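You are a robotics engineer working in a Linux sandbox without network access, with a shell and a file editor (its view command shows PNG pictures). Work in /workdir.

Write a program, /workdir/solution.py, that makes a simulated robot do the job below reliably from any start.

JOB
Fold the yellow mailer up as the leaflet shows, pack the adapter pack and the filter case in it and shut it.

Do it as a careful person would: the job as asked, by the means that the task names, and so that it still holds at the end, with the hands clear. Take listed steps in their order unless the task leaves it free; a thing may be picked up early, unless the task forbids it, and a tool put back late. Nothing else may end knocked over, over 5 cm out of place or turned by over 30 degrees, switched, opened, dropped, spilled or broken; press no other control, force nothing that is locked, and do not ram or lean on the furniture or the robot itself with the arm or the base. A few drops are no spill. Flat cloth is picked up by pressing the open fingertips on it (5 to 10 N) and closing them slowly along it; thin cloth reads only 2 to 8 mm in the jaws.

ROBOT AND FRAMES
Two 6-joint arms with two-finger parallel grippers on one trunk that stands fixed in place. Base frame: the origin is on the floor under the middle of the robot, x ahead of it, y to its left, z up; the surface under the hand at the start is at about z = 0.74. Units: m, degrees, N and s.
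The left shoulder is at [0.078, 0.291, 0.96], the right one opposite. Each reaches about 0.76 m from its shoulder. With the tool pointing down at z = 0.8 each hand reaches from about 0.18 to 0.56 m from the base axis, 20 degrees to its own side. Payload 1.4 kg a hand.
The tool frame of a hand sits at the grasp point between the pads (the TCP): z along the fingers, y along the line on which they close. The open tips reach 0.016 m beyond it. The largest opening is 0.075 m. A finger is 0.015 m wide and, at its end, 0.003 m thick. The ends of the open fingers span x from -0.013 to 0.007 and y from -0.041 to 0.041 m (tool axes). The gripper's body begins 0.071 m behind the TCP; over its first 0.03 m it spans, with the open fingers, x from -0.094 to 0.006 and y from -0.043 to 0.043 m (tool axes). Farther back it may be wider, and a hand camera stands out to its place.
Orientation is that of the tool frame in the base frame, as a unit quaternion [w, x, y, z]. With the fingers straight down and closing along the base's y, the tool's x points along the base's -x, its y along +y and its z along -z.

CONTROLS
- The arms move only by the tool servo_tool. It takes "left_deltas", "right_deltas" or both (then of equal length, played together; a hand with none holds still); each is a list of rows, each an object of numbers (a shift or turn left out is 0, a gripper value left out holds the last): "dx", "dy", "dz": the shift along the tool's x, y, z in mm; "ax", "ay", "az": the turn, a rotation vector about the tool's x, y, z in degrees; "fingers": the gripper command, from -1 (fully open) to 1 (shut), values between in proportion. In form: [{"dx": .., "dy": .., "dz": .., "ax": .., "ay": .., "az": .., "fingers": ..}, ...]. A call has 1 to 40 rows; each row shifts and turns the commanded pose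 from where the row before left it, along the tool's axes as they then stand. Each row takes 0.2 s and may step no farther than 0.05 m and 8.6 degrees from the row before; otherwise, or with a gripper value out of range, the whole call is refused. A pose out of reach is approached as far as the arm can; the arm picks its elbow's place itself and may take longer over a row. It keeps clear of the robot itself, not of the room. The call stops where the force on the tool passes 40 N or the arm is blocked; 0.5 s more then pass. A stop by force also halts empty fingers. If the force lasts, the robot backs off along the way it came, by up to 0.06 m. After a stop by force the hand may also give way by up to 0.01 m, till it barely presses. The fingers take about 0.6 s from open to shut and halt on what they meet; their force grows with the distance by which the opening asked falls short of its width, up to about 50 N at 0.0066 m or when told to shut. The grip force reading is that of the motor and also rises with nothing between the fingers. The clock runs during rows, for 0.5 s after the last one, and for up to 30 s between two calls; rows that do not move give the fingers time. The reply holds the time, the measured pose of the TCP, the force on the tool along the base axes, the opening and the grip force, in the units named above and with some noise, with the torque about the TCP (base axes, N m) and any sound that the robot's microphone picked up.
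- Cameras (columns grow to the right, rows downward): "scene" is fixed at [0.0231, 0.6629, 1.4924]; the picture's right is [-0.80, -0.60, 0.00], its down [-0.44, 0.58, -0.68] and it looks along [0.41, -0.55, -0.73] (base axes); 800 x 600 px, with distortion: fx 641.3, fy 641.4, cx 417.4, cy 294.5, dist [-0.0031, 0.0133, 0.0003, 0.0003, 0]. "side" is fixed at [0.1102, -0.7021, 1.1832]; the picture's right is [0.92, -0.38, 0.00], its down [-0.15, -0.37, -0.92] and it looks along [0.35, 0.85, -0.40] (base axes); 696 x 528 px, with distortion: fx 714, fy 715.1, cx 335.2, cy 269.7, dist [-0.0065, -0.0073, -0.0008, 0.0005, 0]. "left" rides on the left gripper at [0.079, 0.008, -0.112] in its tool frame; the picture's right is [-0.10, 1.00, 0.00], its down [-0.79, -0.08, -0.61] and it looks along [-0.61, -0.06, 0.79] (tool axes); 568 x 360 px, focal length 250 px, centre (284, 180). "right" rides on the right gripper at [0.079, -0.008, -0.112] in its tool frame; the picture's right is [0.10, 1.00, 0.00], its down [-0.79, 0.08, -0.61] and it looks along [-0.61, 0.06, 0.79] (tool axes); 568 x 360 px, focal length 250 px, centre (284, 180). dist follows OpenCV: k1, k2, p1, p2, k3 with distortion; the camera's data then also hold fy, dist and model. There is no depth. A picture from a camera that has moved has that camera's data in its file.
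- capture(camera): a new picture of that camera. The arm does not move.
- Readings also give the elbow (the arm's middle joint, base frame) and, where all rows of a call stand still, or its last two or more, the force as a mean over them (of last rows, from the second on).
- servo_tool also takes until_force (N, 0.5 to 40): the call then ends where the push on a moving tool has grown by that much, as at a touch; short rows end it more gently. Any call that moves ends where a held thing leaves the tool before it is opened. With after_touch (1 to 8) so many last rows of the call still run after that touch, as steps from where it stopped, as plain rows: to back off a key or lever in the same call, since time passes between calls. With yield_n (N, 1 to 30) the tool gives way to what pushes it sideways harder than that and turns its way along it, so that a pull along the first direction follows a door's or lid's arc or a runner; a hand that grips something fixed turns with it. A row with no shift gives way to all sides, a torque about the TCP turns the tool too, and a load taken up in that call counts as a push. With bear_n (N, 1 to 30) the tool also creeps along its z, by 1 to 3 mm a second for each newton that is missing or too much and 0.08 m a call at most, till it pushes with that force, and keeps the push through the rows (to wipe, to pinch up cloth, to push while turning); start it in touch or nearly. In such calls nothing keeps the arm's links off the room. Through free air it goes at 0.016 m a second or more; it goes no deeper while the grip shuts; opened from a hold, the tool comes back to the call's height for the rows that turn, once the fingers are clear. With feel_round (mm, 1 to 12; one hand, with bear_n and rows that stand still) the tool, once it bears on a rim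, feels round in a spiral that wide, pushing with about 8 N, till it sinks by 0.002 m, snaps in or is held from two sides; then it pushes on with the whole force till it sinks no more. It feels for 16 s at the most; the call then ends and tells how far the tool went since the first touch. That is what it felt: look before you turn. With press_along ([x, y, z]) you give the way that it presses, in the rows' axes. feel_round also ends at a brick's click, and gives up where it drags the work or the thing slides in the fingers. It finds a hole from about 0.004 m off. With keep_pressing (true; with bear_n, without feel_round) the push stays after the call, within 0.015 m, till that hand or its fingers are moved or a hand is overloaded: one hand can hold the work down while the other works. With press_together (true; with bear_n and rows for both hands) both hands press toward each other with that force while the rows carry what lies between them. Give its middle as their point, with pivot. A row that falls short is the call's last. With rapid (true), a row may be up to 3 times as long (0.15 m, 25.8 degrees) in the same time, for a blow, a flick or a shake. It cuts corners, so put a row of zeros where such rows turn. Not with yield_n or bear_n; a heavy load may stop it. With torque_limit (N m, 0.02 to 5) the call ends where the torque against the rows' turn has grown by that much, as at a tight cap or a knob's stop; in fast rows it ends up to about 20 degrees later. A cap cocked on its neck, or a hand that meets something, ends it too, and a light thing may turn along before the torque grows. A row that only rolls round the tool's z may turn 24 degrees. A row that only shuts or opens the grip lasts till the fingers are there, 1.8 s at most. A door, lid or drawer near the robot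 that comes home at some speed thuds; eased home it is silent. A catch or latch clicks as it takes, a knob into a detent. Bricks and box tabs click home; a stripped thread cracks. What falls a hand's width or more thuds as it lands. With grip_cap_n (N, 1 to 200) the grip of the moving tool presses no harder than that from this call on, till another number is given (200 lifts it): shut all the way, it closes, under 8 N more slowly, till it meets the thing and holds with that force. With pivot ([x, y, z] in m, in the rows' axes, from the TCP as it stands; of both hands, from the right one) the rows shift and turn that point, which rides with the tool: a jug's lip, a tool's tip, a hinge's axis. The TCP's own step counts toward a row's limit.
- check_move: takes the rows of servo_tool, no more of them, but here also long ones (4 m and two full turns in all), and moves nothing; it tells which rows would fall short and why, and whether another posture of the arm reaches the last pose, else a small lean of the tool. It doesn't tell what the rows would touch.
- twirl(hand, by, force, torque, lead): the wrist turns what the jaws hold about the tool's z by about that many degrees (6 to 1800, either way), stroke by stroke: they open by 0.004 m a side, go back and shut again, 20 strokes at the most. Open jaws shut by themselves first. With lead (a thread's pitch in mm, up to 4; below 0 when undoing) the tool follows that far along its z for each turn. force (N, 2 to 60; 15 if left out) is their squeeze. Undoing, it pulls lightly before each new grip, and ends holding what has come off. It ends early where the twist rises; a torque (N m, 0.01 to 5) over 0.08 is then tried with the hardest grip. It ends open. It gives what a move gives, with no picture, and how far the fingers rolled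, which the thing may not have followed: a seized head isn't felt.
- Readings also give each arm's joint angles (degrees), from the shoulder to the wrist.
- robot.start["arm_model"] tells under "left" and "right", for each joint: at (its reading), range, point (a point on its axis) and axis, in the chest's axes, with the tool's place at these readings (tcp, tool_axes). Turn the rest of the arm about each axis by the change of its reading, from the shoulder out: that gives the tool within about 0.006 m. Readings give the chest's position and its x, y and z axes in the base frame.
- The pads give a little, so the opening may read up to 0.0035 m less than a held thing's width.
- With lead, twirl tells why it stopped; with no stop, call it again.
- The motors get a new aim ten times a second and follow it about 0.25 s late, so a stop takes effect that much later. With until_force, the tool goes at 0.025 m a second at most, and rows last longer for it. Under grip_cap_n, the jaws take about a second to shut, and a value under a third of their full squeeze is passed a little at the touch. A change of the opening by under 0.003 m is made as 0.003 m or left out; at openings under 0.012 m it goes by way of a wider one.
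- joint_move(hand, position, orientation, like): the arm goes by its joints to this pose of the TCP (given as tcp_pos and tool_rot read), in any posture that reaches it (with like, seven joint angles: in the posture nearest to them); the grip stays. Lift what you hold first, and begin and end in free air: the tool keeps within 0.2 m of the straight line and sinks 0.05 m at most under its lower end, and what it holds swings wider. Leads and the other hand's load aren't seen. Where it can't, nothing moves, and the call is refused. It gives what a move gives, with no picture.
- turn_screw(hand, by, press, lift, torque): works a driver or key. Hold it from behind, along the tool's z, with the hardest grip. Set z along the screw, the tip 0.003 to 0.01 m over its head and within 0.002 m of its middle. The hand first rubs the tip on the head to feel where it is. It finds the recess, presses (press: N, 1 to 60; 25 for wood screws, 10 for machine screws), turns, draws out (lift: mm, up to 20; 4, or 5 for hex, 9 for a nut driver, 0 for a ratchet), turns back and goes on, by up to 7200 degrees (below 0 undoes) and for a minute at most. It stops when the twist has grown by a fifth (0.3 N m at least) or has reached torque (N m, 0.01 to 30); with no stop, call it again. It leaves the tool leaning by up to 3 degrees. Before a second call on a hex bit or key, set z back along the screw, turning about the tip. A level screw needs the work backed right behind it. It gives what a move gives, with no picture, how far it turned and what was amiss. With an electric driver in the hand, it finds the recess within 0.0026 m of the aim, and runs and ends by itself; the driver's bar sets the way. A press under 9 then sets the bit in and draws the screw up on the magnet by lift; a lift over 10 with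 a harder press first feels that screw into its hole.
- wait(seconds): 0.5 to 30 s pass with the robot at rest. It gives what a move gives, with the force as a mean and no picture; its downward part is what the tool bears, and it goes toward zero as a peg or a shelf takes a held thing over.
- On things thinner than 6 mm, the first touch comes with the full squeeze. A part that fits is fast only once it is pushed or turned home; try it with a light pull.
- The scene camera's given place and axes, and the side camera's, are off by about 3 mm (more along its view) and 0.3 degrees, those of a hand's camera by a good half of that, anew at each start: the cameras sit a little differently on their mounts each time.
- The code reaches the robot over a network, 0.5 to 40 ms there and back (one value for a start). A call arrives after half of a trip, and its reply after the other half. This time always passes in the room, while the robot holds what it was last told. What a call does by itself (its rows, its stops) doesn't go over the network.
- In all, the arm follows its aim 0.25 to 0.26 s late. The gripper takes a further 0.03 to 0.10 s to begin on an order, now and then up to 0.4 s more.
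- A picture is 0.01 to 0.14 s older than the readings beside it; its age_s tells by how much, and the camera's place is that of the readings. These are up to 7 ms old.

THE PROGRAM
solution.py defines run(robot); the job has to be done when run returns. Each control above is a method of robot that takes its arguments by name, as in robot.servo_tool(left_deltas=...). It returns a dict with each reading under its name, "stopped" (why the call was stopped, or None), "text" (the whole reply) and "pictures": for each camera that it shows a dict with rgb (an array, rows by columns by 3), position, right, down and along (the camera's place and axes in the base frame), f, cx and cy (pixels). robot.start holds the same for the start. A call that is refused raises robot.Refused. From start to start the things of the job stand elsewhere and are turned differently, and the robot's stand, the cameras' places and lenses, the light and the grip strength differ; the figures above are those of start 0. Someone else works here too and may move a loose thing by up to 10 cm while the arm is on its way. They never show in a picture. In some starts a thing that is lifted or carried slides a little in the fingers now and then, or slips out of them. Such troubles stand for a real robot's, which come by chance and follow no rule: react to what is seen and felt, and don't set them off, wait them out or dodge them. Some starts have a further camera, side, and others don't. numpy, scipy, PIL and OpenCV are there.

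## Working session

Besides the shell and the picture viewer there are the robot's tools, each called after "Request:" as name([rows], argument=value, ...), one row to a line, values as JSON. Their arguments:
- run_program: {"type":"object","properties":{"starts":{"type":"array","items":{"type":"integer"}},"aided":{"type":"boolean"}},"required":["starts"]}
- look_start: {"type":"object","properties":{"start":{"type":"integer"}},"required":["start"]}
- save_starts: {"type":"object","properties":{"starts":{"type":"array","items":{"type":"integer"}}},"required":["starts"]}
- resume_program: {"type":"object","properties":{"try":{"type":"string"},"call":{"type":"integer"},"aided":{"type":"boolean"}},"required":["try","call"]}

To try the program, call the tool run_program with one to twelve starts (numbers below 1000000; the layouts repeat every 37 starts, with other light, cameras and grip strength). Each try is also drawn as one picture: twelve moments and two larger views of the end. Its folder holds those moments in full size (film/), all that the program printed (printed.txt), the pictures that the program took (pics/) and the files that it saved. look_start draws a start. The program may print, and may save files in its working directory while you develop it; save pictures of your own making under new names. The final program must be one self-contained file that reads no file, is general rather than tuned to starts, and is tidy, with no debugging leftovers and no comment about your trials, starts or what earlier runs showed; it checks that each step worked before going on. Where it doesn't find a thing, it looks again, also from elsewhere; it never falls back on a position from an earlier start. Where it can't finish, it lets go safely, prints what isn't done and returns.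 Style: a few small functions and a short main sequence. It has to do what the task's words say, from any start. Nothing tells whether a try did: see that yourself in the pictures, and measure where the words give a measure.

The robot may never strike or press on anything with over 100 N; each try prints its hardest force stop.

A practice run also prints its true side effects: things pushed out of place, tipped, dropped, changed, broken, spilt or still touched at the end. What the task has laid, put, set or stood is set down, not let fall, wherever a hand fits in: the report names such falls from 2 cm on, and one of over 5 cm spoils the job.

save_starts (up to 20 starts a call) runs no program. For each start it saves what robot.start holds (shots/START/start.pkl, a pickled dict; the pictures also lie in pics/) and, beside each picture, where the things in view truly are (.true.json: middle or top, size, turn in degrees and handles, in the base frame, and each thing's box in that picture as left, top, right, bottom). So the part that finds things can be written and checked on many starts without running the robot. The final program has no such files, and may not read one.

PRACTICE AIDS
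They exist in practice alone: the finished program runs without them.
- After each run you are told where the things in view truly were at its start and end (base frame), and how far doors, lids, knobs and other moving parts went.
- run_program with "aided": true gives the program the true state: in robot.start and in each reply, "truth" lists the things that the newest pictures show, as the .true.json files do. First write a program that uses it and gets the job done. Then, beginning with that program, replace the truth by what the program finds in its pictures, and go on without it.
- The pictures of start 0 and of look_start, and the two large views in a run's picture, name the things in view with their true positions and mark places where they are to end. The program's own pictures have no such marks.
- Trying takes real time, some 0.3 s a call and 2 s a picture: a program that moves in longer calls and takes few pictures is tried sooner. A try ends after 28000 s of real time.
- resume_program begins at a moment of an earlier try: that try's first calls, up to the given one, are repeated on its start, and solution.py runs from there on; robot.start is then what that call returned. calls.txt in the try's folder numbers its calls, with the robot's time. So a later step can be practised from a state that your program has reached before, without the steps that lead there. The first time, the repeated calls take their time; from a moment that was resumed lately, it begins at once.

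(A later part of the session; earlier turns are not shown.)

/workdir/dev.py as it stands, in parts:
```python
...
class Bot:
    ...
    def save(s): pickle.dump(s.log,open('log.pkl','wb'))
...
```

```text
truly, at the end (base frame, m): yellow mailer middle [0.395, 0.145, 0.741], turned -78.0 degrees; adapter pack middle [0.385, 0.179, 0.752], turned -77.0 degrees; yellow mailer inside top [0.399, 0.146, 0.743], turned -78.0 degrees; filter case middle [0.402, 0.111, 0.751], turned -76.0 degrees; yellow mailer left wall top middle [0.377, 0.228, 0.803], turned to 83.4 degrees (shut 90.0, open 0.0); yellow mailer right wall top middle [0.414, 0.062, 0.803], turned to 82.5 degrees (shut 90.0, open 0.0); yellow mailer left front ear middle [0.346, 0.221, 0.771], turned to 89.5 degrees (shut 90.0, open 0.0); yellow mailer right front ear middle [0.383, 0.055, 0.771], turned to 89.5 degrees (shut 90.0, open 0.0); yellow mailer left outer wall middle [0.376, 0.231, 0.772], turned to 89.6 degrees (shut 90.0, open 0.0); yellow mailer left lid wing middle [0.379, 0.22, 0.778], turned to 89.6 degrees (shut 90.0, open 0.0); yellow mailer right outer wall middle [0.414, 0.058, 0.772], turned to 89.6 degrees (shut 90.0, open 0.0); yellow mailer left inner wall middle [0.378, 0.224, 0.773], turned to 95.9 degrees (shut 90.0, open 0.0); yellow mailer right lid wing middle [0.412, 0.07, 0.778], turned to 90.4 degrees (shut 90.0, open 0.0); yellow mailer right inner wall middle [0.413, 0.065, 0.773], turned to 96.8 degrees (shut 90.0, open 0.0); yellow mailer left back ear middle [0.407, 0.235, 0.77], turned to 89.5 degrees (shut 90.0, open 0.0); yellow mailer right back ear middle [0.444, 0.068, 0.77], turned to 89.5 degrees (shut 90.0, open 0.0)
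truly, parts that move: yellow mailer right outer wall turns from 90 (shut) to 0 (open) degrees: -0 at the start, -0.2 to 90.4 on the way, 89.6 at the end; yellow mailer front wall turns from 90 (shut) to 0 (open) degrees: 0 at the start, 0 to 140.6 on the way, 89.2 at the end; yellow mailer right front ear turns from 90 (shut) to 0 (open) degrees: -0 at the start, -12 to 143.7 on the way, 89.5 at the end; yellow mailer back wall turns from 90 (shut) to 0 (open) degrees: -0 at the start, -0.2 to 155.7 on the way, 91.2 at the end; yellow mailer right wall top turns from 90 (shut) to 0 (open) degrees: 0 at the start, -0.5 to 99.4 on the way, 82.5 at the end; yellow mailer right back ear turns from 90 (shut) to 0 (open) degrees: 0 at the start, -56.9 to 136.4 on the way, 89.5 at the end; yellow mailer right inner wall turns from 90 (shut) to 0 (open) degrees: 0 at the start, 0 to 106.6 on the way, 96.8 at the end; yellow mailer left outer wall turns from 90 (shut) to 0 (open) degrees: -0 at the start, -0 to 90.4 on the way, 89.6 at the end
The mailer is folded, packed and shut.

start 3714: the program ran to its end; ended at 643 s after 321 calls; force stops 0; side effects: none; picture: runs/132_start3714/film.png
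truly, at the start (base frame, m): yellow mailer middle [0.306, 0.061, 0.741], turned -64.0 degrees; adapter pack middle [0.251, -0.255, 0.753], turned 80.0 degrees; yellow mailer inside top [0.31, 0.063, 0.743], turned -64.0 degrees; filter case middle [0.34, -0.271, 0.752], turned 80.0 degrees; goods tray middle [0.295, -0.263, 0.746], turned 80.0 degrees; yellow mailer right inner wall middle [0.388, -0.106, 0.741], turned to 0.0 degrees (shut 90.0, open 0.0); yellow mailer right wall top middle [0.374, -0.076, 0.741], turned to 0.0 degrees (shut 90.0, open 0.0); yellow mailer right front ear middle [0.278, -0.075, 0.741], turned to -0.0 degrees (shut 90.0, open 0.0); yellow mailer front wall middle [0.228, 0.023, 0.741], turned to 0.0 degrees (shut 90.0, open 0.0); yellow mailer right outer wall middle [0.359, -0.046, 0.741], turned to -0.0 degrees (shut 90.0, open 0.0); yellow mailer left outer wall middle [0.254, 0.168, 0.741], turned to -0.0 degrees (shut 90.0, open 0.0); yellow mailer left front ear middle [0.181, 0.122, 0.741], turned to -0.0 degrees (shut 90.0, open 0.0); yellow mailer left wall top middle [0.239, 0.198, 0.741], turned to 0.0 degrees (shut 90.0, open 0.0); yellow mailer back wall middle [0.384, 0.099, 0.741], turned to -0.0 degrees (shut 90.0, open 0.0); yellow mailer left back ear middle [0.334, 0.197, 0.741], turned to 0.0 degrees (shut 90.0, open 0.0); yellow mailer left inner wall middle [0.224, 0.228, 0.741], turned to 0.0 degrees (shut 90.0, open 0.0)
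truly, at the end (base frame, m): yellow mailer middle [0.404, 0.141, 0.741], turned -81.0 degrees; adapter pack middle [0.398, 0.175, 0.752], turned 100.0 degrees; yellow mailer inside top [0.408, 0.142, 0.743], turned -81.0 degrees; filter case middle [0.413, 0.106, 0.751], turned 10.0 degrees; yellow mailer right wall top middle [0.418, 0.057, 0.803], turned to 82.2 degrees (shut 90.0, open 0.0); yellow mailer left wall top middle [0.39, 0.225, 0.803], turned to 84.0 degrees (shut 90.0, open 0.0); yellow mailer right front ear middle [0.387, 0.052, 0.771], turned to 89.5 degrees (shut 90.0, open 0.0); yellow mailer left front ear middle [0.359, 0.22, 0.771], turned to 89.5 degrees (shut 90.0, open 0.0); yellow mailer right outer wall middle [0.419, 0.054, 0.772], turned to 89.6 degrees (shut 90.0, open 0.0); yellow mailer right lid wing middle [0.417, 0.066, 0.778], turned to 91.7 degrees (shut 90.0, open 0.0); yellow mailer left outer wall middle [0.39, 0.229, 0.772], turned to 89.6 degrees (shut 90.0, open 0.0); yellow mailer right inner wall middle [0.418, 0.061, 0.773], turned to 97.1 degrees (shut 90.0, open 0.0); yellow mailer left lid wing middle [0.392, 0.218, 0.778], turned to 89.0 degrees (shut 90.0, open 0.0); yellow mailer left inner wall middle [0.391, 0.222, 0.773], turned to 95.2 degrees (shut 90.0, open 0.0); yellow mailer right back ear middle [0.449, 0.062, 0.77], turned to 89.5 degrees (shut 90.0, open 0.0); yellow mailer left back ear middle [0.421, 0.23, 0.77], turned to 89.5 degrees (shut 90.0, open 0.0)
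truly, parts that move: yellow mailer right inner wall turns from 90 (shut) to 0 (open) degrees: 0 at the start, 0 to 109.3 on the way, 97.1 at the end; yellow mailer right wall top turns from 90 (shut) to 0 (open) degrees: 0 at the start, -0.5 to 99.4 on the way, 82.2 at the end; yellow mailer right front ear turns from 90 (shut) to 0 (open) degrees: -0 at the start, -12.2 to 142.4 on the way, 89.5 at the end; yellow mailer front wall turns from 90 (shut) to 0 (open) degrees: 0 at the start, 0 to 140.8 on the way, 89.2 at the end; yellow mailer right outer wall turns from 90 (shut) to 0 (open) degrees: -0 at the start, -0 to 90.4 on the way, 89.6 at the end; yellow mailer left outer wall turns from 90 (shut) to 0 (open) degrees: -0 at the start, -0 to 90.4 on the way, 89.6 at the end; yellow mailer left front ear turns from 90 (shut) to 0 (open) degrees: -0 at the start, -12.2 to 142.9 on the way, 89.5 at the end; yellow mailer left wall top turns from 90 (shut) to 0 (open) degrees: 0 at the start, -0.3 to 98.9 on the way, 84 at the end
The mailer is folded, packed and shut.

start 3715: the program ran to its end; ended at 636 s after 319 calls; force stops 0; side effects: none; picture: runs/132_start3715/film.png
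truly, at the start (base frame, m): yellow mailer middle [0.417, 0.052, 0.741], turned -146.0 degrees; adapter pack middle [0.485, -0.379, 0.753], turned -107.0 degrees; yellow mailer inside top [0.419, 0.048, 0.743], turned -146.0 degrees; filter case middle [0.399, -0.352, 0.752], turned -107.0 degrees; yellow mailer left front ear middle [0.461, 0.184, 0.741], turned to -0.0 degrees (shut 90.0, open 0.0); goods tray middle [0.442, -0.366, 0.746], turned -107.0 degrees; yellow mailer front wall middle [0.369, 0.124, 0.741], turned to 0.0 degrees (shut 90.0, open 0.0); yellow mailer right front ear middle [0.278, 0.062, 0.741], turned to -0.0 degrees (shut 90.0, open 0.0); yellow mailer left outer wall middle [0.516, 0.118, 0.741], turned to -0.0 degrees (shut 90.0, open 0.0); yellow mailer left wall top middle [0.544, 0.137, 0.741], turned to 0.0 degrees (shut 90.0, open 0.0); yellow mailer left inner wall middle [0.572, 0.155, 0.741], turned to 0.0 degrees (shut 90.0, open 0.0)
truly, at the end (base frame, m): yellow mailer middle [0.416, 0.143, 0.741], turned -85.0 degrees; adapter pack middle [0.411, 0.178, 0.752], turned -85.0 degrees; yellow mailer inside top [0.42, 0.144, 0.743], turned -85.0 degrees; filter case middle [0.423, 0.112, 0.751], turned -84.0 degrees; yellow mailer right wall top middle [0.424, 0.058, 0.803], turned to 82.2 degrees (shut 90.0, open 0.0); yellow mailer left wall top middle [0.408, 0.228, 0.803], turned to 82.9 degrees (shut 90.0, open 0.0); yellow mailer right front ear middle [0.393, 0.056, 0.771], turned to 89.5 degrees (shut 90.0, open 0.0); yellow mailer left front ear middle [0.376, 0.225, 0.771], turned to 89.5 degrees (shut 90.0, open 0.0); yellow mailer right outer wall middle [0.425, 0.055, 0.772], turned to 89.6 degrees (shut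 90.0, open 0.0); yellow mailer right lid wing middle [0.424, 0.069, 0.778], turned to 94.8 degrees (shut 90.0, open 0.0); yellow mailer left outer wall middle [0.408, 0.231, 0.772], turned to 89.6 degrees (shut 90.0, open 0.0); yellow mailer right inner wall middle [0.424, 0.062, 0.773], turned to 97.1 degrees (shut 90.0, open 0.0); yellow mailer left lid wing middle [0.41, 0.218, 0.778], turned to 95.5 degrees (shut 90.0, open 0.0); yellow mailer left inner wall middle [0.409, 0.224, 0.773], turned to 96.4 degrees (shut 90.0, open 0.0); yellow mailer right back ear middle [0.455, 0.061, 0.77], turned to 89.5 degrees (shut 90.0, open 0.0); yellow mailer left back ear middle [0.439, 0.231, 0.77], turned to 89.5 degrees (shut 90.0, open 0.0)
truly, parts that move: yellow mailer left front ear turns from 90 (shut) to 0 (open) degrees: -0 at the start, -11.1 to 143.4 on the way, 89.5 at the end; yellow mailer front wall turns from 90 (shut) to 0 (open) degrees: 0 at the start, 0 to 140.2 on the way, 89.2 at the end; yellow mailer right front ear turns from 90 (shut) to 0 (open) degrees: -0 at the start, -11.1 to 133.4 on the way, 89.5 at the end; yellow mailer left outer wall turns from 90 (shut) to 0 (open) degrees: -0 at the start, -0 to 90.4 on the way, 89.6 at the end; yellow mailer left wall top turns from 90 (shut) to 0 (open) degrees: 0 at the start, -0.5 to 99.4 on the way, 82.9 at the end; yellow mailer left inner wall turns from 90 (shut) to 0 (open) degrees: 0 at the start, 0 to 111 on the way, 96.4 at the end; yellow mailer right lid wing turns from 90 (shut) to 0 (open) degrees: 0 at the start, 0 to 158.9 on the way, 94.8 at the end; yellow mailer right back ear turns from 90 (shut) to 0 (open) degrees: 0 at the start, -35.9 to 143.8 on the way, 89.5 at the end
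The mailer is folded, packed and shut.

start 3716: the program ran to its end; ended at 660 s after 315 calls; force stops 0; side effects: none; picture: runs/132_start3716/film.png
truly, at the start (base frame, m): yellow mailer middle [0.337, 0.166, 0.741], turned -92.0 degrees; adapter pack middle [0.298, -0.19, 0.753], turned 34.0 degrees; yellow mailer inside top [0.341, 0.166, 0.743], turned -92.0 degrees; filter case middle [0.349, -0.264, 0.752], turned 34.0 degrees; yellow mailer back wall middle [0.424, 0.162, 0.741], turned to -0.0 degrees (shut 90.0, open 0.0); yellow mailer front wall middle [0.251, 0.17, 0.741], turned to 0.0 degrees (shut 90.0, open 0.0); yellow mailer left outer wall middle [0.342, 0.285, 0.741], turned to -0.0 degrees (shut 90.0, open 0.0); yellow mailer left back ear middle [0.428, 0.272, 0.741], turned to 0.0 degrees (shut 90.0, open 0.0); yellow mailer right outer wall middle [0.332, 0.047, 0.741], turned to -0.0 degrees (shut 90.0, open 0.0); yellow mailer right back ear middle [0.418, 0.053, 0.741], turned to 0.0 degrees (shut 90.0, open 0.0); yellow mailer left front ear middle [0.256, 0.28, 0.741], turned to -0.0 degrees (shut 90.0, open 0.0); yellow mailer left wall top middle [0.344, 0.319, 0.741], turned to 0.0 degrees (shut 90.0, open 0.0); yellow mailer right front ear middle [0.247, 0.06, 0.741], turned to -0.0 degrees (shut 90.0, open 0.0); yellow mailer lid middle [0.51, 0.159, 0.741], turned to -0.0 degrees (shut 90.0, open 0.0); yellow mailer right wall top middle [0.331, 0.013, 0.741], turned to 0.0 degrees (shut 90.0, open 0.0); yellow mailer right inner wall middle [0.329, -0.02, 0.741], turned to 0.0 degrees (shut 90.0, open 0.0)
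truly, at the end (base frame, m): yellow mailer middle [0.405, 0.137, 0.741], turned -82.0 degrees; adapter pack middle [0.4, 0.168, 0.752], turned 99.0 degrees; yellow mailer inside top [0.409, 0.138, 0.743], turned -82.0 degrees; filter case middle [0.405, 0.096, 0.751], turned 10.0 degrees; yellow mailer right wall top middle [0.417, 0.053, 0.803], turned to 82.0 degrees (shut 90.0, open 0.0); yellow mailer left wall top middle [0.393, 0.222, 0.803], turned to 83.5 degrees (shut 90.0, open 0.0); yellow mailer right front ear middle [0.385, 0.049, 0.771], turned to 89.5 degrees (shut 90.0, open 0.0); yellow mailer left front ear middle [0.361, 0.217, 0.771], turned to 89.5 degrees (shut 90.0, open 0.0); yellow mailer right outer wall middle [0.417, 0.05, 0.772], turned to 89.6 degrees (shut 90.0, open 0.0); yellow mailer right lid wing middle [0.416, 0.061, 0.778], turned to 89.0 degrees (shut 90.0, open 0.0); yellow mailer right inner wall middle [0.416, 0.057, 0.773], turned to 97.2 degrees (shut 90.0, open 0.0); yellow mailer left outer wall middle [0.392, 0.225, 0.772], turned to 89.6 degrees (shut 90.0, open 0.0); yellow mailer left lid wing middle [0.395, 0.211, 0.778], turned to 96.2 degrees (shut 90.0, open 0.0); yellow mailer left inner wall middle [0.393, 0.218, 0.773], turned to 95.8 degrees (shut 90.0, open 0.0); yellow mailer right back ear middle [0.447, 0.058, 0.77], turned to 89.5 degrees (shut 90.0, open 0.0); yellow mailer left back ear middle [0.423, 0.226, 0.77], turned to 89.5 degrees (shut 90.0, open 0.0)
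truly, parts that move: yellow mailer back wall turns from 90 (shut) to 0 (open) degrees: -0 at the start, -0.2 to 155.6 on the way, 91.2 at the end; yellow mailer front wall turns from 90 (shut) to 0 (open) degrees: 0 at the start, 0 to 139.5 on the way, 89.2 at the end; yellow mailer left outer wall turns from 90 (shut) to 0 (open) degrees: -0 at the start, -0.1 to 90.4 on the way, 89.6 at the end; yellow mailer left back ear turns from 90 (shut) to 0 (open) degrees: 0 at the start, -55.7 to 142.2 on the way, 89.5 at the end; yellow mailer right outer wall turns from 90 (shut) to 0 (open) degrees: -0 at the start, -0.4 to 90.4 on the way, 89.6 at the end; yellow mailer right back ear turns from 90 (shut) to 0 (open) degrees: 0 at the start, -56.9 to 134.9 on the way, 89.5 at the end; yellow mailer left front ear turns from 90 (shut) to 0 (open) degrees: -0 at the start, -9.5 to 143.6 on the way, 89.5 at the end; yellow mailer left wall top turns from 90 (shut) to 0 (open) degrees: 0 at the start, -0.4 to 99.2 on the way, 83.5 at the end
The mailer is folded, packed and shut.

start 3717: the program ran to its end; ended at 631 s after 311 calls; force stops 0; side effects: none; picture: runs/132_start3717/film.png
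truly, at the start (base frame, m): yellow mailer middle [0.366, 0.257, 0.741], turned -103.0 degrees; adapter pack middle [0.347, -0.202, 0.753], turned 171.0 degrees; yellow mailer inside top [0.37, 0.256, 0.743], turned -103.0 degrees; filter case middle [0.362, -0.113, 0.752], turned 171.0 degrees; yellow mailer front wall middle [0.282, 0.276, 0.741], turned to 0.0 degrees (shut 90.0, open 0.0); yellow mailer back wall middle [0.451, 0.238, 0.741], turned to -0.0 degrees (shut 90.0, open 0.0); yellow mailer left outer wall middle [0.393, 0.373, 0.741], turned to -0.0 degrees (shut 90.0, open 0.0); yellow mailer left front ear middle [0.307, 0.383, 0.741], turned to -0.0 degrees (shut 90.0, open 0.0); yellow mailer right outer wall middle [0.34, 0.141, 0.741], turned to -0.0 degrees (shut 90.0, open 0.0); yellow mailer left back ear middle [0.474, 0.346, 0.741], turned to 0.0 degrees (shut 90.0, open 0.0); yellow mailer left wall top middle [0.4, 0.406, 0.741], turned to 0.0 degrees (shut 90.0, open 0.0); yellow mailer right front ear middle [0.259, 0.169, 0.741], turned to -0.0 degrees (shut 90.0, open 0.0); yellow mailer right back ear middle [0.426, 0.131, 0.741], turned to 0.0 degrees (shut 90.0, open 0.0); yellow mailer right wall top middle [0.333, 0.108, 0.741], turned to 0.0 degrees (shut 90.0, open 0.0); yellow mailer left inner wall middle [0.407, 0.439, 0.741], turned to 0.0 degrees (shut 90.0, open 0.0); yellow mailer lid middle [0.535, 0.219, 0.741], turned to -0.0 degrees (shut 90.0, open 0.0)
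truly, at the end (base frame, m): yellow mailer middle [0.418, 0.141, 0.741], turned -82.0 degrees; adapter pack middle [0.41, 0.176, 0.752], turned 99.0 degrees; yellow mailer inside top [0.422, 0.141, 0.743], turned -82.0 degrees; filter case middle [0.421, 0.106, 0.751], turned -170.0 degrees; yellow mailer right wall top middle [0.43, 0.056, 0.803], turned to 82.3 degrees (shut 90.0, open 0.0); yellow mailer left wall top middle [0.406, 0.225, 0.803], turned to 84.2 degrees (shut 90.0, open 0.0); yellow mailer left front ear middle [0.375, 0.221, 0.771], turned to 89.5 degrees (shut 90.0, open 0.0); yellow mailer right outer wall middle [0.43, 0.053, 0.772], turned to 89.6 degrees (shut 90.0, open 0.0); yellow mailer right lid wing middle [0.429, 0.066, 0.778], turned to 92.9 degrees (shut 90.0, open 0.0); yellow mailer right inner wall middle [0.429, 0.06, 0.773], turned to 97.0 degrees (shut 90.0, open 0.0); yellow mailer left outer wall middle [0.406, 0.228, 0.772], turned to 89.6 degrees (shut 90.0, open 0.0); yellow mailer left lid wing middle [0.408, 0.217, 0.778], turned to 89.0 degrees (shut 90.0, open 0.0); yellow mailer left inner wall middle [0.407, 0.221, 0.773], turned to 95.1 degrees (shut 90.0, open 0.0); yellow mailer right back ear middle [0.46, 0.061, 0.77], turned to 89.5 degrees (shut 90.0, open 0.0); yellow mailer left back ear middle [0.437, 0.229, 0.77], turned to 89.5 degrees (shut 90.0, open 0.0); goods tray middle [0.355, -0.157, 0.746], turned 171.0 degrees
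truly, parts that move: yellow mailer front wall turns from 90 (shut) to 0 (open) degrees: 0 at the start, 0 to 141.6 on the way, 89.1 at the end; yellow mailer back wall turns from 90 (shut) to 0 (open) degrees: -0 at the start, -0.8 to 156.5 on the way, 91.3 at the end; yellow mailer left outer wall turns from 90 (shut) to 0 (open) degrees: -0 at the start, -0.1 to 90.4 on the way, 89.6 at the end; yellow mailer left front ear turns from 90 (shut) to 0 (open) degrees: -0 at the start, -13.9 to 141.9 on the way, 89.5 at the end; yellow mailer right outer wall turns from 90 (shut) to 0 (open) degrees: -0 at the start, -0.4 to 90.4 on the way, 89.6 at the end; yellow mailer left back ear turns from 90 (shut) to 0 (open) degrees: 0 at the start, -59.6 to 143.7 on the way, 89.5 at the end; yellow mailer left wall top turns from 90 (shut) to 0 (open) degrees: 0 at the start, -0.6 to 99.3 on the way, 84.2 at the end; yellow mailer right front ear turns from 90 (shut) to 0 (open) degrees: -0 at the start, -13.9 to 142.5 on the way, 89.5 at the end
The mailer is folded, packed and shut.

start 3718: the program ran to its end; ended at 616 s after 301 calls; force stops 0; side effects: none; picture: runs/132_start3718/film.png
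truly, at the start (base frame, m): yellow mailer middle [0.438, 0.139, 0.741], turned -117.0 degrees; adapter pack middle [0.598, -0.159, 0.753], turned -113.0 degrees; yellow mailer inside top [0.441, 0.137, 0.743], turned -117.0 degrees; filter case middle [0.515, -0.124, 0.752], turned -113.0 degrees; yellow mailer front wall middle [0.361, 0.179, 0.741], turned to 0.0 degrees (shut 90.0, open 0.0); yellow mailer left front ear middle [0.412, 0.276, 0.741], turned to -0.0 degrees (shut 90.0, open 0.0); yellow mailer left outer wall middle [0.492, 0.245, 0.741], turned to -0.0 degrees (shut 90.0, open 0.0); yellow mailer right front ear middle [0.311, 0.08, 0.741], turned to -0.0 degrees (shut 90.0, open 0.0); yellow mailer left wall top middle [0.508, 0.275, 0.741], turned to 0.0 degrees (shut 90.0, open 0.0); yellow mailer left inner wall middle [0.523, 0.304, 0.741], turned to 0.0 degrees (shut 90.0, open 0.0); yellow mailer right outer wall middle [0.383, 0.033, 0.741], turned to -0.0 degrees (shut 90.0, open 0.0); yellow mailer back wall middle [0.515, 0.099, 0.741], turned to -0.0 degrees (shut 90.0, open 0.0); yellow mailer left back ear middle [0.564, 0.197, 0.741], turned to 0.0 degrees (shut 90.0, open 0.0); yellow mailer right wall top middle [0.368, 0.003, 0.741], turned to 0.0 degrees (shut 90.0, open 0.0); yellow mailer right back ear middle [0.463, 0.002, 0.741], turned to 0.0 degrees (shut 90.0, open 0.0); yellow mailer right inner wall middle [0.352, -0.027, 0.741], turned to 0.0 degrees (shut 90.0, open 0.0)
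truly, at the end (base frame, m): yellow mailer middle [0.415, 0.139, 0.741], turned -82.0 degrees; adapter pack middle [0.408, 0.173, 0.752], turned -81.0 degrees; yellow mailer inside top [0.419, 0.139, 0.743], turned -82.0 degrees; filter case middle [0.425, 0.105, 0.751], turned -170.0 degrees; yellow mailer right wall top middle [0.428, 0.054, 0.803], turned to 82.0 degrees (shut 90.0, open 0.0); yellow mailer left wall top middle [0.403, 0.223, 0.803], turned to 84.0 degrees (shut 90.0, open 0.0); yellow mailer right front ear middle [0.396, 0.05, 0.771], turned to 89.5 degrees (shut 90.0, open 0.0); yellow mailer left front ear middle [0.371, 0.218, 0.771], turned to 89.5 degrees (shut 90.0, open 0.0); yellow mailer right outer wall middle [0.428, 0.051, 0.772], turned to 89.6 degrees (shut 90.0, open 0.0); yellow mailer right lid wing middle [0.427, 0.063, 0.778], turned to 92.2 degrees (shut 90.0, open 0.0); yellow mailer left outer wall middle [0.402, 0.226, 0.772], turned to 89.6 degrees (shut 90.0, open 0.0); yellow mailer right inner wall middle [0.427, 0.058, 0.773], turned to 97.3 degrees (shut 90.0, open 0.0); yellow mailer left lid wing middle [0.405, 0.215, 0.778], turned to 90.5 degrees (shut 90.0, open 0.0); yellow mailer left inner wall middle [0.403, 0.219, 0.773], turned to 95.3 degrees (shut 90.0, open 0.0); yellow mailer right back ear middle [0.458, 0.059, 0.77], turned to 89.5 degrees (shut 90.0, open 0.0); yellow mailer left back ear middle [0.433, 0.227, 0.77], turned to 89.5 degrees (shut 90.0, open 0.0)
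truly, parts that move: yellow mailer front wall turns from 90 (shut) to 0 (open) degrees: 0 at the start, 0 to 140.8 on the way, 89.2 at the end; yellow mailer left front ear turns from 90 (shut) to 0 (open) degrees: -0 at the start, -12.3 to 140.7 on the way, 89.5 at the end; yellow mailer left outer wall turns from 90 (shut) to 0 (open) degrees: -0 at the start, -0 to 90.4 on the way, 89.6 at the end; yellow mailer right front ear turns from 90 (shut) to 0 (open) degrees: -0 at the start, -12.3 to 141.6 on the way, 89.5 at the end; yellow mailer left wall top turns from 90 (shut) to 0 (open) degrees: 0 at the start, -0.6 to 99.3 on the way, 84 at the end; yellow mailer left inner wall turns from 90 (shut) to 0 (open) degrees: 0 at the start, 0 to 105.4 on the way, 95.3 at the end; yellow mailer right outer wall turns from 90 (shut) to 0 (open) degrees: -0 at the start, -0.6 to 90.4 on the way, 89.6 at the end; yellow mailer back wall turns from 90 (shut) to 0 (open) degrees: -0 at the start, -0.6 to 156.4 on the way, 91.2 at the end
The mailer is folded, packed and shut.

start 3719: the program ran to its end; ended at 629 s after 311 calls; force stops 0; side effects: none; picture: runs/132_start3719/film.png
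truly, at the start (base frame, m): yellow mailer middle [0.453, 0.165, 0.741], turned -54.0 degrees; adapter pack middle [0.422, -0.238, 0.753], turned -129.0 degrees; yellow mailer inside top [0.456, 0.167, 0.743], turned -54.0 degrees; filter case middle [0.352, -0.181, 0.752], turned -129.0 degrees; yellow mailer left inner wall middle [0.343, 0.315, 0.741], turned to 0.0 degrees (shut 90.0, open 0.0); goods tray middle [0.387, -0.209, 0.746], turned -129.0 degrees; yellow mailer left wall top middle [0.363, 0.288, 0.741], turned to 0.0 degrees (shut 90.0, open 0.0); yellow mailer left outer wall middle [0.383, 0.261, 0.741], turned to -0.0 degrees (shut 90.0, open 0.0); yellow mailer left back ear middle [0.457, 0.304, 0.741], turned to 0.0 degrees (shut 90.0, open 0.0); yellow mailer left front ear middle [0.319, 0.203, 0.741], turned to -0.0 degrees (shut 90.0, open 0.0); yellow mailer left lid wing middle [0.534, 0.347, 0.741], turned to 0.0 degrees (shut 90.0, open 0.0); teal t-shirt middle [0.669, -0.432, 0.79], its own corners (two of the hem, then the upper outer ends) [[0.626, -0.53, 0.746], [0.644, -0.498, 0.745], [0.709, -0.529, 0.775], [0.694, -0.528, 0.748]], the middle of its top edge [0.69, -0.373, 0.823], 12% lying open
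truly, at the end (base frame, m): yellow mailer middle [0.4, 0.141, 0.741], turned -81.0 degrees; adapter pack middle [0.39, 0.176, 0.752], turned -81.0 degrees; yellow mailer inside top [0.404, 0.141, 0.743], turned -81.0 degrees; filter case middle [0.411, 0.107, 0.751], turned -171.0 degrees; yellow mailer right wall top middle [0.413, 0.057, 0.803], turned to 82.6 degrees (shut 90.0, open 0.0); yellow mailer left wall top middle [0.388, 0.225, 0.803], turned to 83.1 degrees (shut 90.0, open 0.0); yellow mailer right front ear middle [0.381, 0.052, 0.771], turned to 89.5 degrees (shut 90.0, open 0.0); yellow mailer left front ear middle [0.356, 0.22, 0.771], turned to 89.5 degrees (shut 90.0, open 0.0); yellow mailer right outer wall middle [0.413, 0.053, 0.772], turned to 89.6 degrees (shut 90.0, open 0.0); yellow mailer right lid wing middle [0.412, 0.065, 0.778], turned to 90.8 degrees (shut 90.0, open 0.0); yellow mailer left outer wall middle [0.387, 0.228, 0.772], turned to 89.6 degrees (shut 90.0, open 0.0); yellow mailer right inner wall middle [0.412, 0.06, 0.773], turned to 96.6 degrees (shut 90.0, open 0.0); yellow mailer left lid wing middle [0.389, 0.217, 0.778], turned to 90.1 degrees (shut 90.0, open 0.0); yellow mailer left inner wall middle [0.388, 0.221, 0.773], turned to 96.2 degrees (shut 90.0, open 0.0); yellow mailer right back ear middle [0.443, 0.061, 0.77], turned to 89.5 degrees (shut 90.0, open 0.0); yellow mailer left back ear middle [0.418, 0.23, 0.77], turned to 89.5 degrees (shut 90.0, open 0.0)
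truly, parts that move: yellow mailer left inner wall turns from 90 (shut) to 0 (open) degrees: 0 at the start, 0 to 109.8 on the way, 96.2 at the end; yellow mailer left wall top turns from 90 (shut) to 0 (open) degrees: 0 at the start, -0.3 to 99.2 on the way, 83.1 at the end; yellow mailer left outer wall turns from 90 (shut) to 0 (open) degrees: -0 at the start, -0 to 90.4 on the way, 89.6 at the end; yellow mailer left back ear turns from 90 (shut) to 0 (open) degrees: 0 at the start, -54.7 to 139.5 on the way, 89.5 at the end; yellow mailer left front ear turns from 90 (shut) to 0 (open) degrees: -0 at the start, -8.8 to 143.7 on the way, 89.5 at the end; yellow mailer left lid wing turns from 90 (shut) to 0 (open) degrees: 0 at the start, 0 to 151.4 on the way, 90.1 at the end; yellow mailer back wall turns from 90 (shut) to 0 (open) degrees: -0 at the start, -0.2 to 155 on the way, 91.2 at the end; yellow mailer front wall turns from 90 (shut) to 0 (open) degrees: 0 at the start, 0 to 139.1 on the way, 89.2 at the end
The mailer is folded, packed and shut.

start 3720: the program ran to its end; ended at 610 s after 303 calls; force stops 1, the hardest at 40 N; side effects: none; picture: runs/132_start3720/film.png
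truly, at the start (base frame, m): yellow mailer middle [0.402, 0.088, 0.741], turned -115.0 degrees; adapter pack middle [0.421, -0.221, 0.753], turned -84.0 degrees; yellow mailer inside top [0.405, 0.087, 0.743], turned -115.0 degrees; filter case middle [0.331, -0.23, 0.752], turned -84.0 degrees; goods tray middle [0.376, -0.225, 0.746], turned -84.0 degrees; yellow mailer right inner wall middle [0.323, -0.08, 0.741], turned to 0.0 degrees (shut 90.0, open 0.0); yellow mailer right wall top middle [0.337, -0.05, 0.741], turned to 0.0 degrees (shut 90.0, open 0.0); yellow mailer right back ear middle [0.433, -0.048, 0.741], turned to 0.0 degrees (shut 90.0, open 0.0); yellow mailer right outer wall middle [0.351, -0.019, 0.741], turned to -0.0 degrees (shut 90.0, open 0.0); yellow mailer right lid wing middle [0.516, -0.075, 0.741], turned to 0.0 degrees (shut 90.0, open 0.0); yellow mailer right front ear middle [0.278, 0.025, 0.741], turned to -0.0 degrees (shut 90.0, open 0.0); yellow mailer left front ear middle [0.371, 0.224, 0.741], turned to -0.0 degrees (shut 90.0, open 0.0); yellow mailer back wall middle [0.481, 0.051, 0.741], turned to -0.0 degrees (shut 90.0, open 0.0); yellow mailer lid middle [0.558, 0.015, 0.741], turned to -0.0 degrees (shut 90.0, open 0.0); yellow mailer left inner wall middle [0.481, 0.257, 0.741], turned to 0.0 degrees (shut 90.0, open 0.0); yellow mailer left wall top middle [0.467, 0.227, 0.741], turned to 0.0 degrees (shut 90.0, open 0.0)
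truly, at the end (base frame, m): yellow mailer middle [0.41, 0.156, 0.741], turned -82.0 degrees; adapter pack middle [0.402, 0.191, 0.752], turned -82.0 degrees; yellow mailer inside top [0.414, 0.157, 0.743], turned -82.0 degrees; filter case middle [0.417, 0.121, 0.751], turned -171.0 degrees; yellow mailer right wall top middle [0.422, 0.072, 0.803], turned to 82.7 degrees (shut 90.0, open 0.0); yellow mailer left wall top middle [0.398, 0.241, 0.803], turned to 83.7 degrees (shut 90.0, open 0.0); yellow mailer left front ear middle [0.367, 0.236, 0.771], turned to 89.5 degrees (shut 90.0, open 0.0); yellow mailer right front ear middle [0.39, 0.067, 0.771], turned to 89.5 degrees (shut 90.0, open 0.0); yellow mailer right outer wall middle [0.422, 0.068, 0.772], turned to 89.6 degrees (shut 90.0, open 0.0); yellow mailer left outer wall middle [0.398, 0.244, 0.772], turned to 89.6 degrees (shut 90.0, open 0.0); yellow mailer right lid wing middle [0.421, 0.081, 0.778], turned to 92.9 degrees (shut 90.0, open 0.0); yellow mailer left lid wing middle [0.4, 0.233, 0.778], turned to 89.0 degrees (shut 90.0, open 0.0); yellow mailer right inner wall middle [0.421, 0.076, 0.773], turned to 96.6 degrees (shut 90.0, open 0.0); yellow mailer left inner wall middle [0.399, 0.237, 0.773], turned to 95.5 degrees (shut 90.0, open 0.0); yellow mailer right back ear middle [0.452, 0.076, 0.77], turned to 89.5 degrees (shut 90.0, open 0.0); yellow mailer lid middle [0.41, 0.156, 0.8], turned to 91.2 degrees (shut 90.0, open 0.0)
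truly, parts that move: yellow mailer right inner wall turns from 90 (shut) to 0 (open) degrees: 0 at the start, 0 to 110.3 on the way, 96.6 at the end; yellow mailer right wall top turns from 90 (shut) to 0 (open) degrees: 0 at the start, -0.5 to 99.6 on the way, 82.7 at the end; yellow mailer right back ear turns from 90 (shut) to 0 (open) degrees: 0 at the start, -55.8 to 138.9 on the way, 89.5 at the end; yellow mailer right outer wall turns from 90 (shut) to 0 (open) degrees: -0 at the start, -0.1 to 90.4 on the way, 89.6 at the end; yellow mailer right lid wing turns from 90 (shut) to 0 (open) degrees: 0 at the start, 0 to 156.1 on the way, 92.9 at the end; yellow mailer right front ear turns from 90 (shut) to 0 (open) degrees: -0 at the start, -14.2 to 142.7 on the way, 89.5 at the end; yellow mailer left front ear turns from 90 (shut) to 0 (open) degrees: -0 at the start, -14.2 to 144.1 on the way, 89.5 at the end; yellow mailer back wall turns from 90 (shut) to 0 (open) degrees: -0 at the start, -0.6 to 155.3 on the way, 91.2 at the end
The mailer is folded, packed and shut.

start 3721: the program ran to its end; ended at 652 s after 315 calls; force stops 0; side effects: none; picture: runs/132_start3721/film.png
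truly, at the start (base frame, m): yellow mailer middle [0.411, 0.141, 0.741], turned -121.0 degrees; adapter pack middle [0.388, -0.247, 0.753], turned 0.0 degrees; yellow mailer inside top [0.414, 0.139, 0.743], turned -121.0 degrees; filter case middle [0.389, -0.337, 0.752], turned 0.0 degrees; yellow mailer right front ear middle [0.281, 0.09, 0.741], turned to -0.0 degrees (shut 90.0, open 0.0); yellow mailer front wall middle [0.337, 0.185, 0.741], turned to 0.0 degrees (shut 90.0, open 0.0); yellow mailer right outer wall middle [0.35, 0.038, 0.741], turned to -0.0 degrees (shut 90.0, open 0.0); yellow mailer right wall top middle [0.333, 0.009, 0.741], turned to 0.0 degrees (shut 90.0, open 0.0); yellow mailer right inner wall middle [0.316, -0.02, 0.741], turned to 0.0 degrees (shut 90.0, open 0.0); yellow mailer right back ear middle [0.429, 0.002, 0.741], turned to 0.0 degrees (shut 90.0, open 0.0); yellow mailer left front ear middle [0.393, 0.279, 0.741], turned to -0.0 degrees (shut 90.0, open 0.0); yellow mailer back wall middle [0.486, 0.096, 0.741], turned to -0.0 degrees (shut 90.0, open 0.0); yellow mailer left outer wall middle [0.472, 0.243, 0.741], turned to -0.0 degrees (shut 90.0, open 0.0); yellow mailer left wall top middle [0.489, 0.272, 0.741], turned to 0.0 degrees (shut 90.0, open 0.0); yellow mailer left back ear middle [0.541, 0.191, 0.741], turned to 0.0 degrees (shut 90.0, open 0.0); yellow mailer right lid wing middle [0.509, -0.033, 0.741], turned to 0.0 degrees (shut 90.0, open 0.0)
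truly, at the end (base frame, m): yellow mailer middle [0.412, 0.14, 0.741], turned -81.0 degrees; adapter pack middle [0.405, 0.174, 0.752], turned 99.0 degrees; yellow mailer inside top [0.416, 0.141, 0.743], turned -81.0 degrees; filter case middle [0.422, 0.106, 0.751], turned 9.0 degrees; yellow mailer left wall top middle [0.399, 0.224, 0.803], turned to 84.0 degrees (shut 90.0, open 0.0); yellow mailer right wall top middle [0.425, 0.056, 0.803], turned to 81.7 degrees (shut 90.0, open 0.0); yellow mailer left front ear middle [0.367, 0.219, 0.771], turned to 89.5 degrees (shut 90.0, open 0.0); yellow mailer right front ear middle [0.394, 0.051, 0.771], turned to 89.5 degrees (shut 90.0, open 0.0); yellow mailer left outer wall middle [0.398, 0.227, 0.772], turned to 89.6 degrees (shut 90.0, open 0.0); yellow mailer left lid wing middle [0.401, 0.216, 0.778], turned to 89.9 degrees (shut 90.0, open 0.0); yellow mailer right outer wall middle [0.426, 0.052, 0.772], turned to 89.6 degrees (shut 90.0, open 0.0); yellow mailer left inner wall middle [0.399, 0.22, 0.773], turned to 95.3 degrees (shut 90.0, open 0.0); yellow mailer right lid wing middle [0.424, 0.065, 0.778], turned to 91.9 degrees (shut 90.0, open 0.0); yellow mailer right inner wall middle [0.425, 0.059, 0.773], turned to 97.6 degrees (shut 90.0, open 0.0); yellow mailer left back ear middle [0.429, 0.229, 0.77], turned to 89.5 degrees (shut 90.0, open 0.0); yellow mailer right back ear middle [0.456, 0.061, 0.77], turned to 89.5 degrees (shut 90.0, open 0.0)
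truly, parts that move: yellow mailer right front ear turns from 90 (shut) to 0 (open) degrees: -0 at the start, -12.3 to 140.5 on the way, 89.5 at the end; yellow mailer front wall turns from 90 (shut) to 0 (open) degrees: 0 at the start, 0 to 140.8 on the way, 89.2 at the end; yellow mailer right outer wall turns from 90 (shut) to 0 (open) degrees: -0 at the start, -0.4 to 90.4 on the way, 89.6 at the end; yellow mailer right wall top turns from 90 (shut) to 0 (open) degrees: 0 at the start, -0.5 to 99.6 on the way, 81.7 at the end; yellow mailer right inner wall turns from 90 (shut) to 0 (open) degrees: 0 at the start, 0 to 108.9 on the way, 97.6 at the end; yellow mailer right back ear turns from 90 (shut) to 0 (open) degrees: 0 at the start, -55.8 to 135.9 on the way, 89.5 at the end; yellow mailer left front ear turns from 90 (shut) to 0 (open) degrees: -0 at the start, -12.3 to 143.1 on the way, 89.5 at the end; yellow mailer back wall turns from 90 (shut) to 0 (open) degrees: -0 at the start, -0.2 to 155.3 on the way, 91.3 at the end
The mailer is folded, packed and shut.

start 3722: the program ran to its end; ended at 693 s after 338 calls; force stops 0; side effects: none; picture: runs/132_start3722/film.png
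truly, at the start (base frame, m): yellow mailer middle [0.467, 0.064, 0.741], turned -21.0 degrees; adapter pack middle [0.551, -0.239, 0.753], turned -69.0 degrees; yellow mailer inside top [0.468, 0.067, 0.743], turned -21.0 degrees; filter case middle [0.466, -0.271, 0.752], turned -69.0 degrees; goods tray middle [0.508, -0.255, 0.746], turned -69.0 degrees; yellow mailer front wall middle [0.436, -0.017, 0.741], turned to 0.0 degrees (shut 90.0, open 0.0); yellow mailer left front ear middle [0.334, 0.022, 0.741], turned to -0.0 degrees (shut 90.0, open 0.0); yellow mailer right front ear middle [0.539, -0.055, 0.741], turned to -0.0 degrees (shut 90.0, open 0.0); yellow mailer left lid wing middle [0.435, 0.261, 0.741], turned to 0.0 degrees (shut 90.0, open 0.0); yellow mailer left outer wall middle [0.355, 0.106, 0.741], turned to -0.0 degrees (shut 90.0, open 0.0); yellow mailer left wall top middle [0.324, 0.118, 0.741], turned to 0.0 degrees (shut 90.0, open 0.0); yellow mailer left back ear middle [0.394, 0.183, 0.741], turned to 0.0 degrees (shut 90.0, open 0.0); yellow mailer right outer wall middle [0.578, 0.022, 0.741], turned to -0.0 degrees (shut 90.0, open 0.0); yellow mailer left inner wall middle [0.293, 0.13, 0.741], turned to 0.0 degrees (shut 90.0, open 0.0); yellow mailer right wall top middle [0.61, 0.01, 0.741], turned to 0.0 degrees (shut 90.0, open 0.0); yellow mailer tuck flap middle [0.556, 0.301, 0.741], turned to -0.0 degrees (shut 90.0, open 0.0)
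truly, at the end (base frame, m): yellow mailer middle [0.401, 0.139, 0.741], turned -83.0 degrees; adapter pack middle [0.393, 0.171, 0.752], turned -82.0 degrees; yellow mailer inside top [0.405, 0.14, 0.743], turned -83.0 degrees; filter case middle [0.406, 0.104, 0.751], turned -82.0 degrees; yellow mailer left wall top middle [0.391, 0.224, 0.803], turned to 82.9 degrees (shut 90.0, open 0.0); yellow mailer right wall top middle [0.411, 0.054, 0.803], turned to 83.1 degrees (shut 90.0, open 0.0); yellow mailer left front ear middle [0.359, 0.22, 0.771], turned to 89.5 degrees (shut 90.0, open 0.0); yellow mailer right front ear middle [0.379, 0.051, 0.771], turned to 89.5 degrees (shut 90.0, open 0.0); yellow mailer left outer wall middle [0.39, 0.227, 0.772], turned to 89.6 degrees (shut 90.0, open 0.0); yellow mailer left lid wing middle [0.392, 0.215, 0.778], turned to 90.2 degrees (shut 90.0, open 0.0); yellow mailer left inner wall middle [0.391, 0.22, 0.773], turned to 96.4 degrees (shut 90.0, open 0.0); yellow mailer right outer wall middle [0.412, 0.051, 0.772], turned to 89.6 degrees (shut 90.0, open 0.0); yellow mailer right lid wing middle [0.411, 0.064, 0.778], turned to 93.5 degrees (shut 90.0, open 0.0); yellow mailer right inner wall middle [0.411, 0.058, 0.773], turned to 96.2 degrees (shut 90.0, open 0.0); yellow mailer left back ear middle [0.421, 0.227, 0.77], turned to 89.5 degrees (shut 90.0, open 0.0); yellow mailer right back ear middle [0.442, 0.058, 0.77], turned to 89.5 degrees (shut 90.0, open 0.0)
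truly, parts that move: yellow mailer front wall turns from 90 (shut) to 0 (open) degrees: 0 at the start, 0 to 137.1 on the way, 89.2 at the end; yellow mailer left front ear turns from 90 (shut) to 0 (open) degrees: -0 at the start, -4.6 to 142.4 on the way, 89.5 at the end; yellow mailer right front ear turns from 90 (shut) to 0 (open) degrees: -0 at the start, -4.6 to 139 on the way, 89.5 at the end; yellow mailer left lid wing turns from 90 (shut) to 0 (open) degrees: 0 at the start, 0 to 151.8 on the way, 90.2 at the end; yellow mailer left outer wall turns from 90 (shut) to 0 (open) degrees: -0 at the start, -0.1 to 90.4 on the way, 89.6 at the end; yellow mailer left wall top turns from 90 (shut) to 0 (open) degrees: 0 at the start, -0.4 to 99.2 on the way, 82.9 at the end; yellow mailer left back ear turns from 90 (shut) to 0 (open) degrees: 0 at the start, -56.4 to 140.8 on the way, 89.5 at the end; yellow mailer right outer wall turns from 90 (shut) to 0 (open) degrees: -0 at the start, -0.1 to 90.4 on the way, 89.6 at the end
The mailer is folded, packed and shut.
```

```bash
cd /workdir && cp final.py old/final_132.py && python -c "
from PIL import Image, ImageDraw
import glob
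W,H=380,240
im=Image.new('RGB',(W*4,H*6))
for i,d in enumerate(sorted(glob.glob('runs/132_start*'))):
    for k,c in enumerate(('left','right')):
        f=sorted(glob.glob(d+f'/pics/*_{c}.png'))[-1]
        x=Image.open(f).convert('RGB').crop((0,0,380,240) if c=='left' else (188,0,568,240))
        ImageDraw.Draw(x).text((4,226),d[-4:]+' '+c,fill=(255,0,0))
        im.paste(x,((i%2*2+k)*W,(i//2)*H))
im.save('/tmp/m.png')
"
```

```text
(no output)
```

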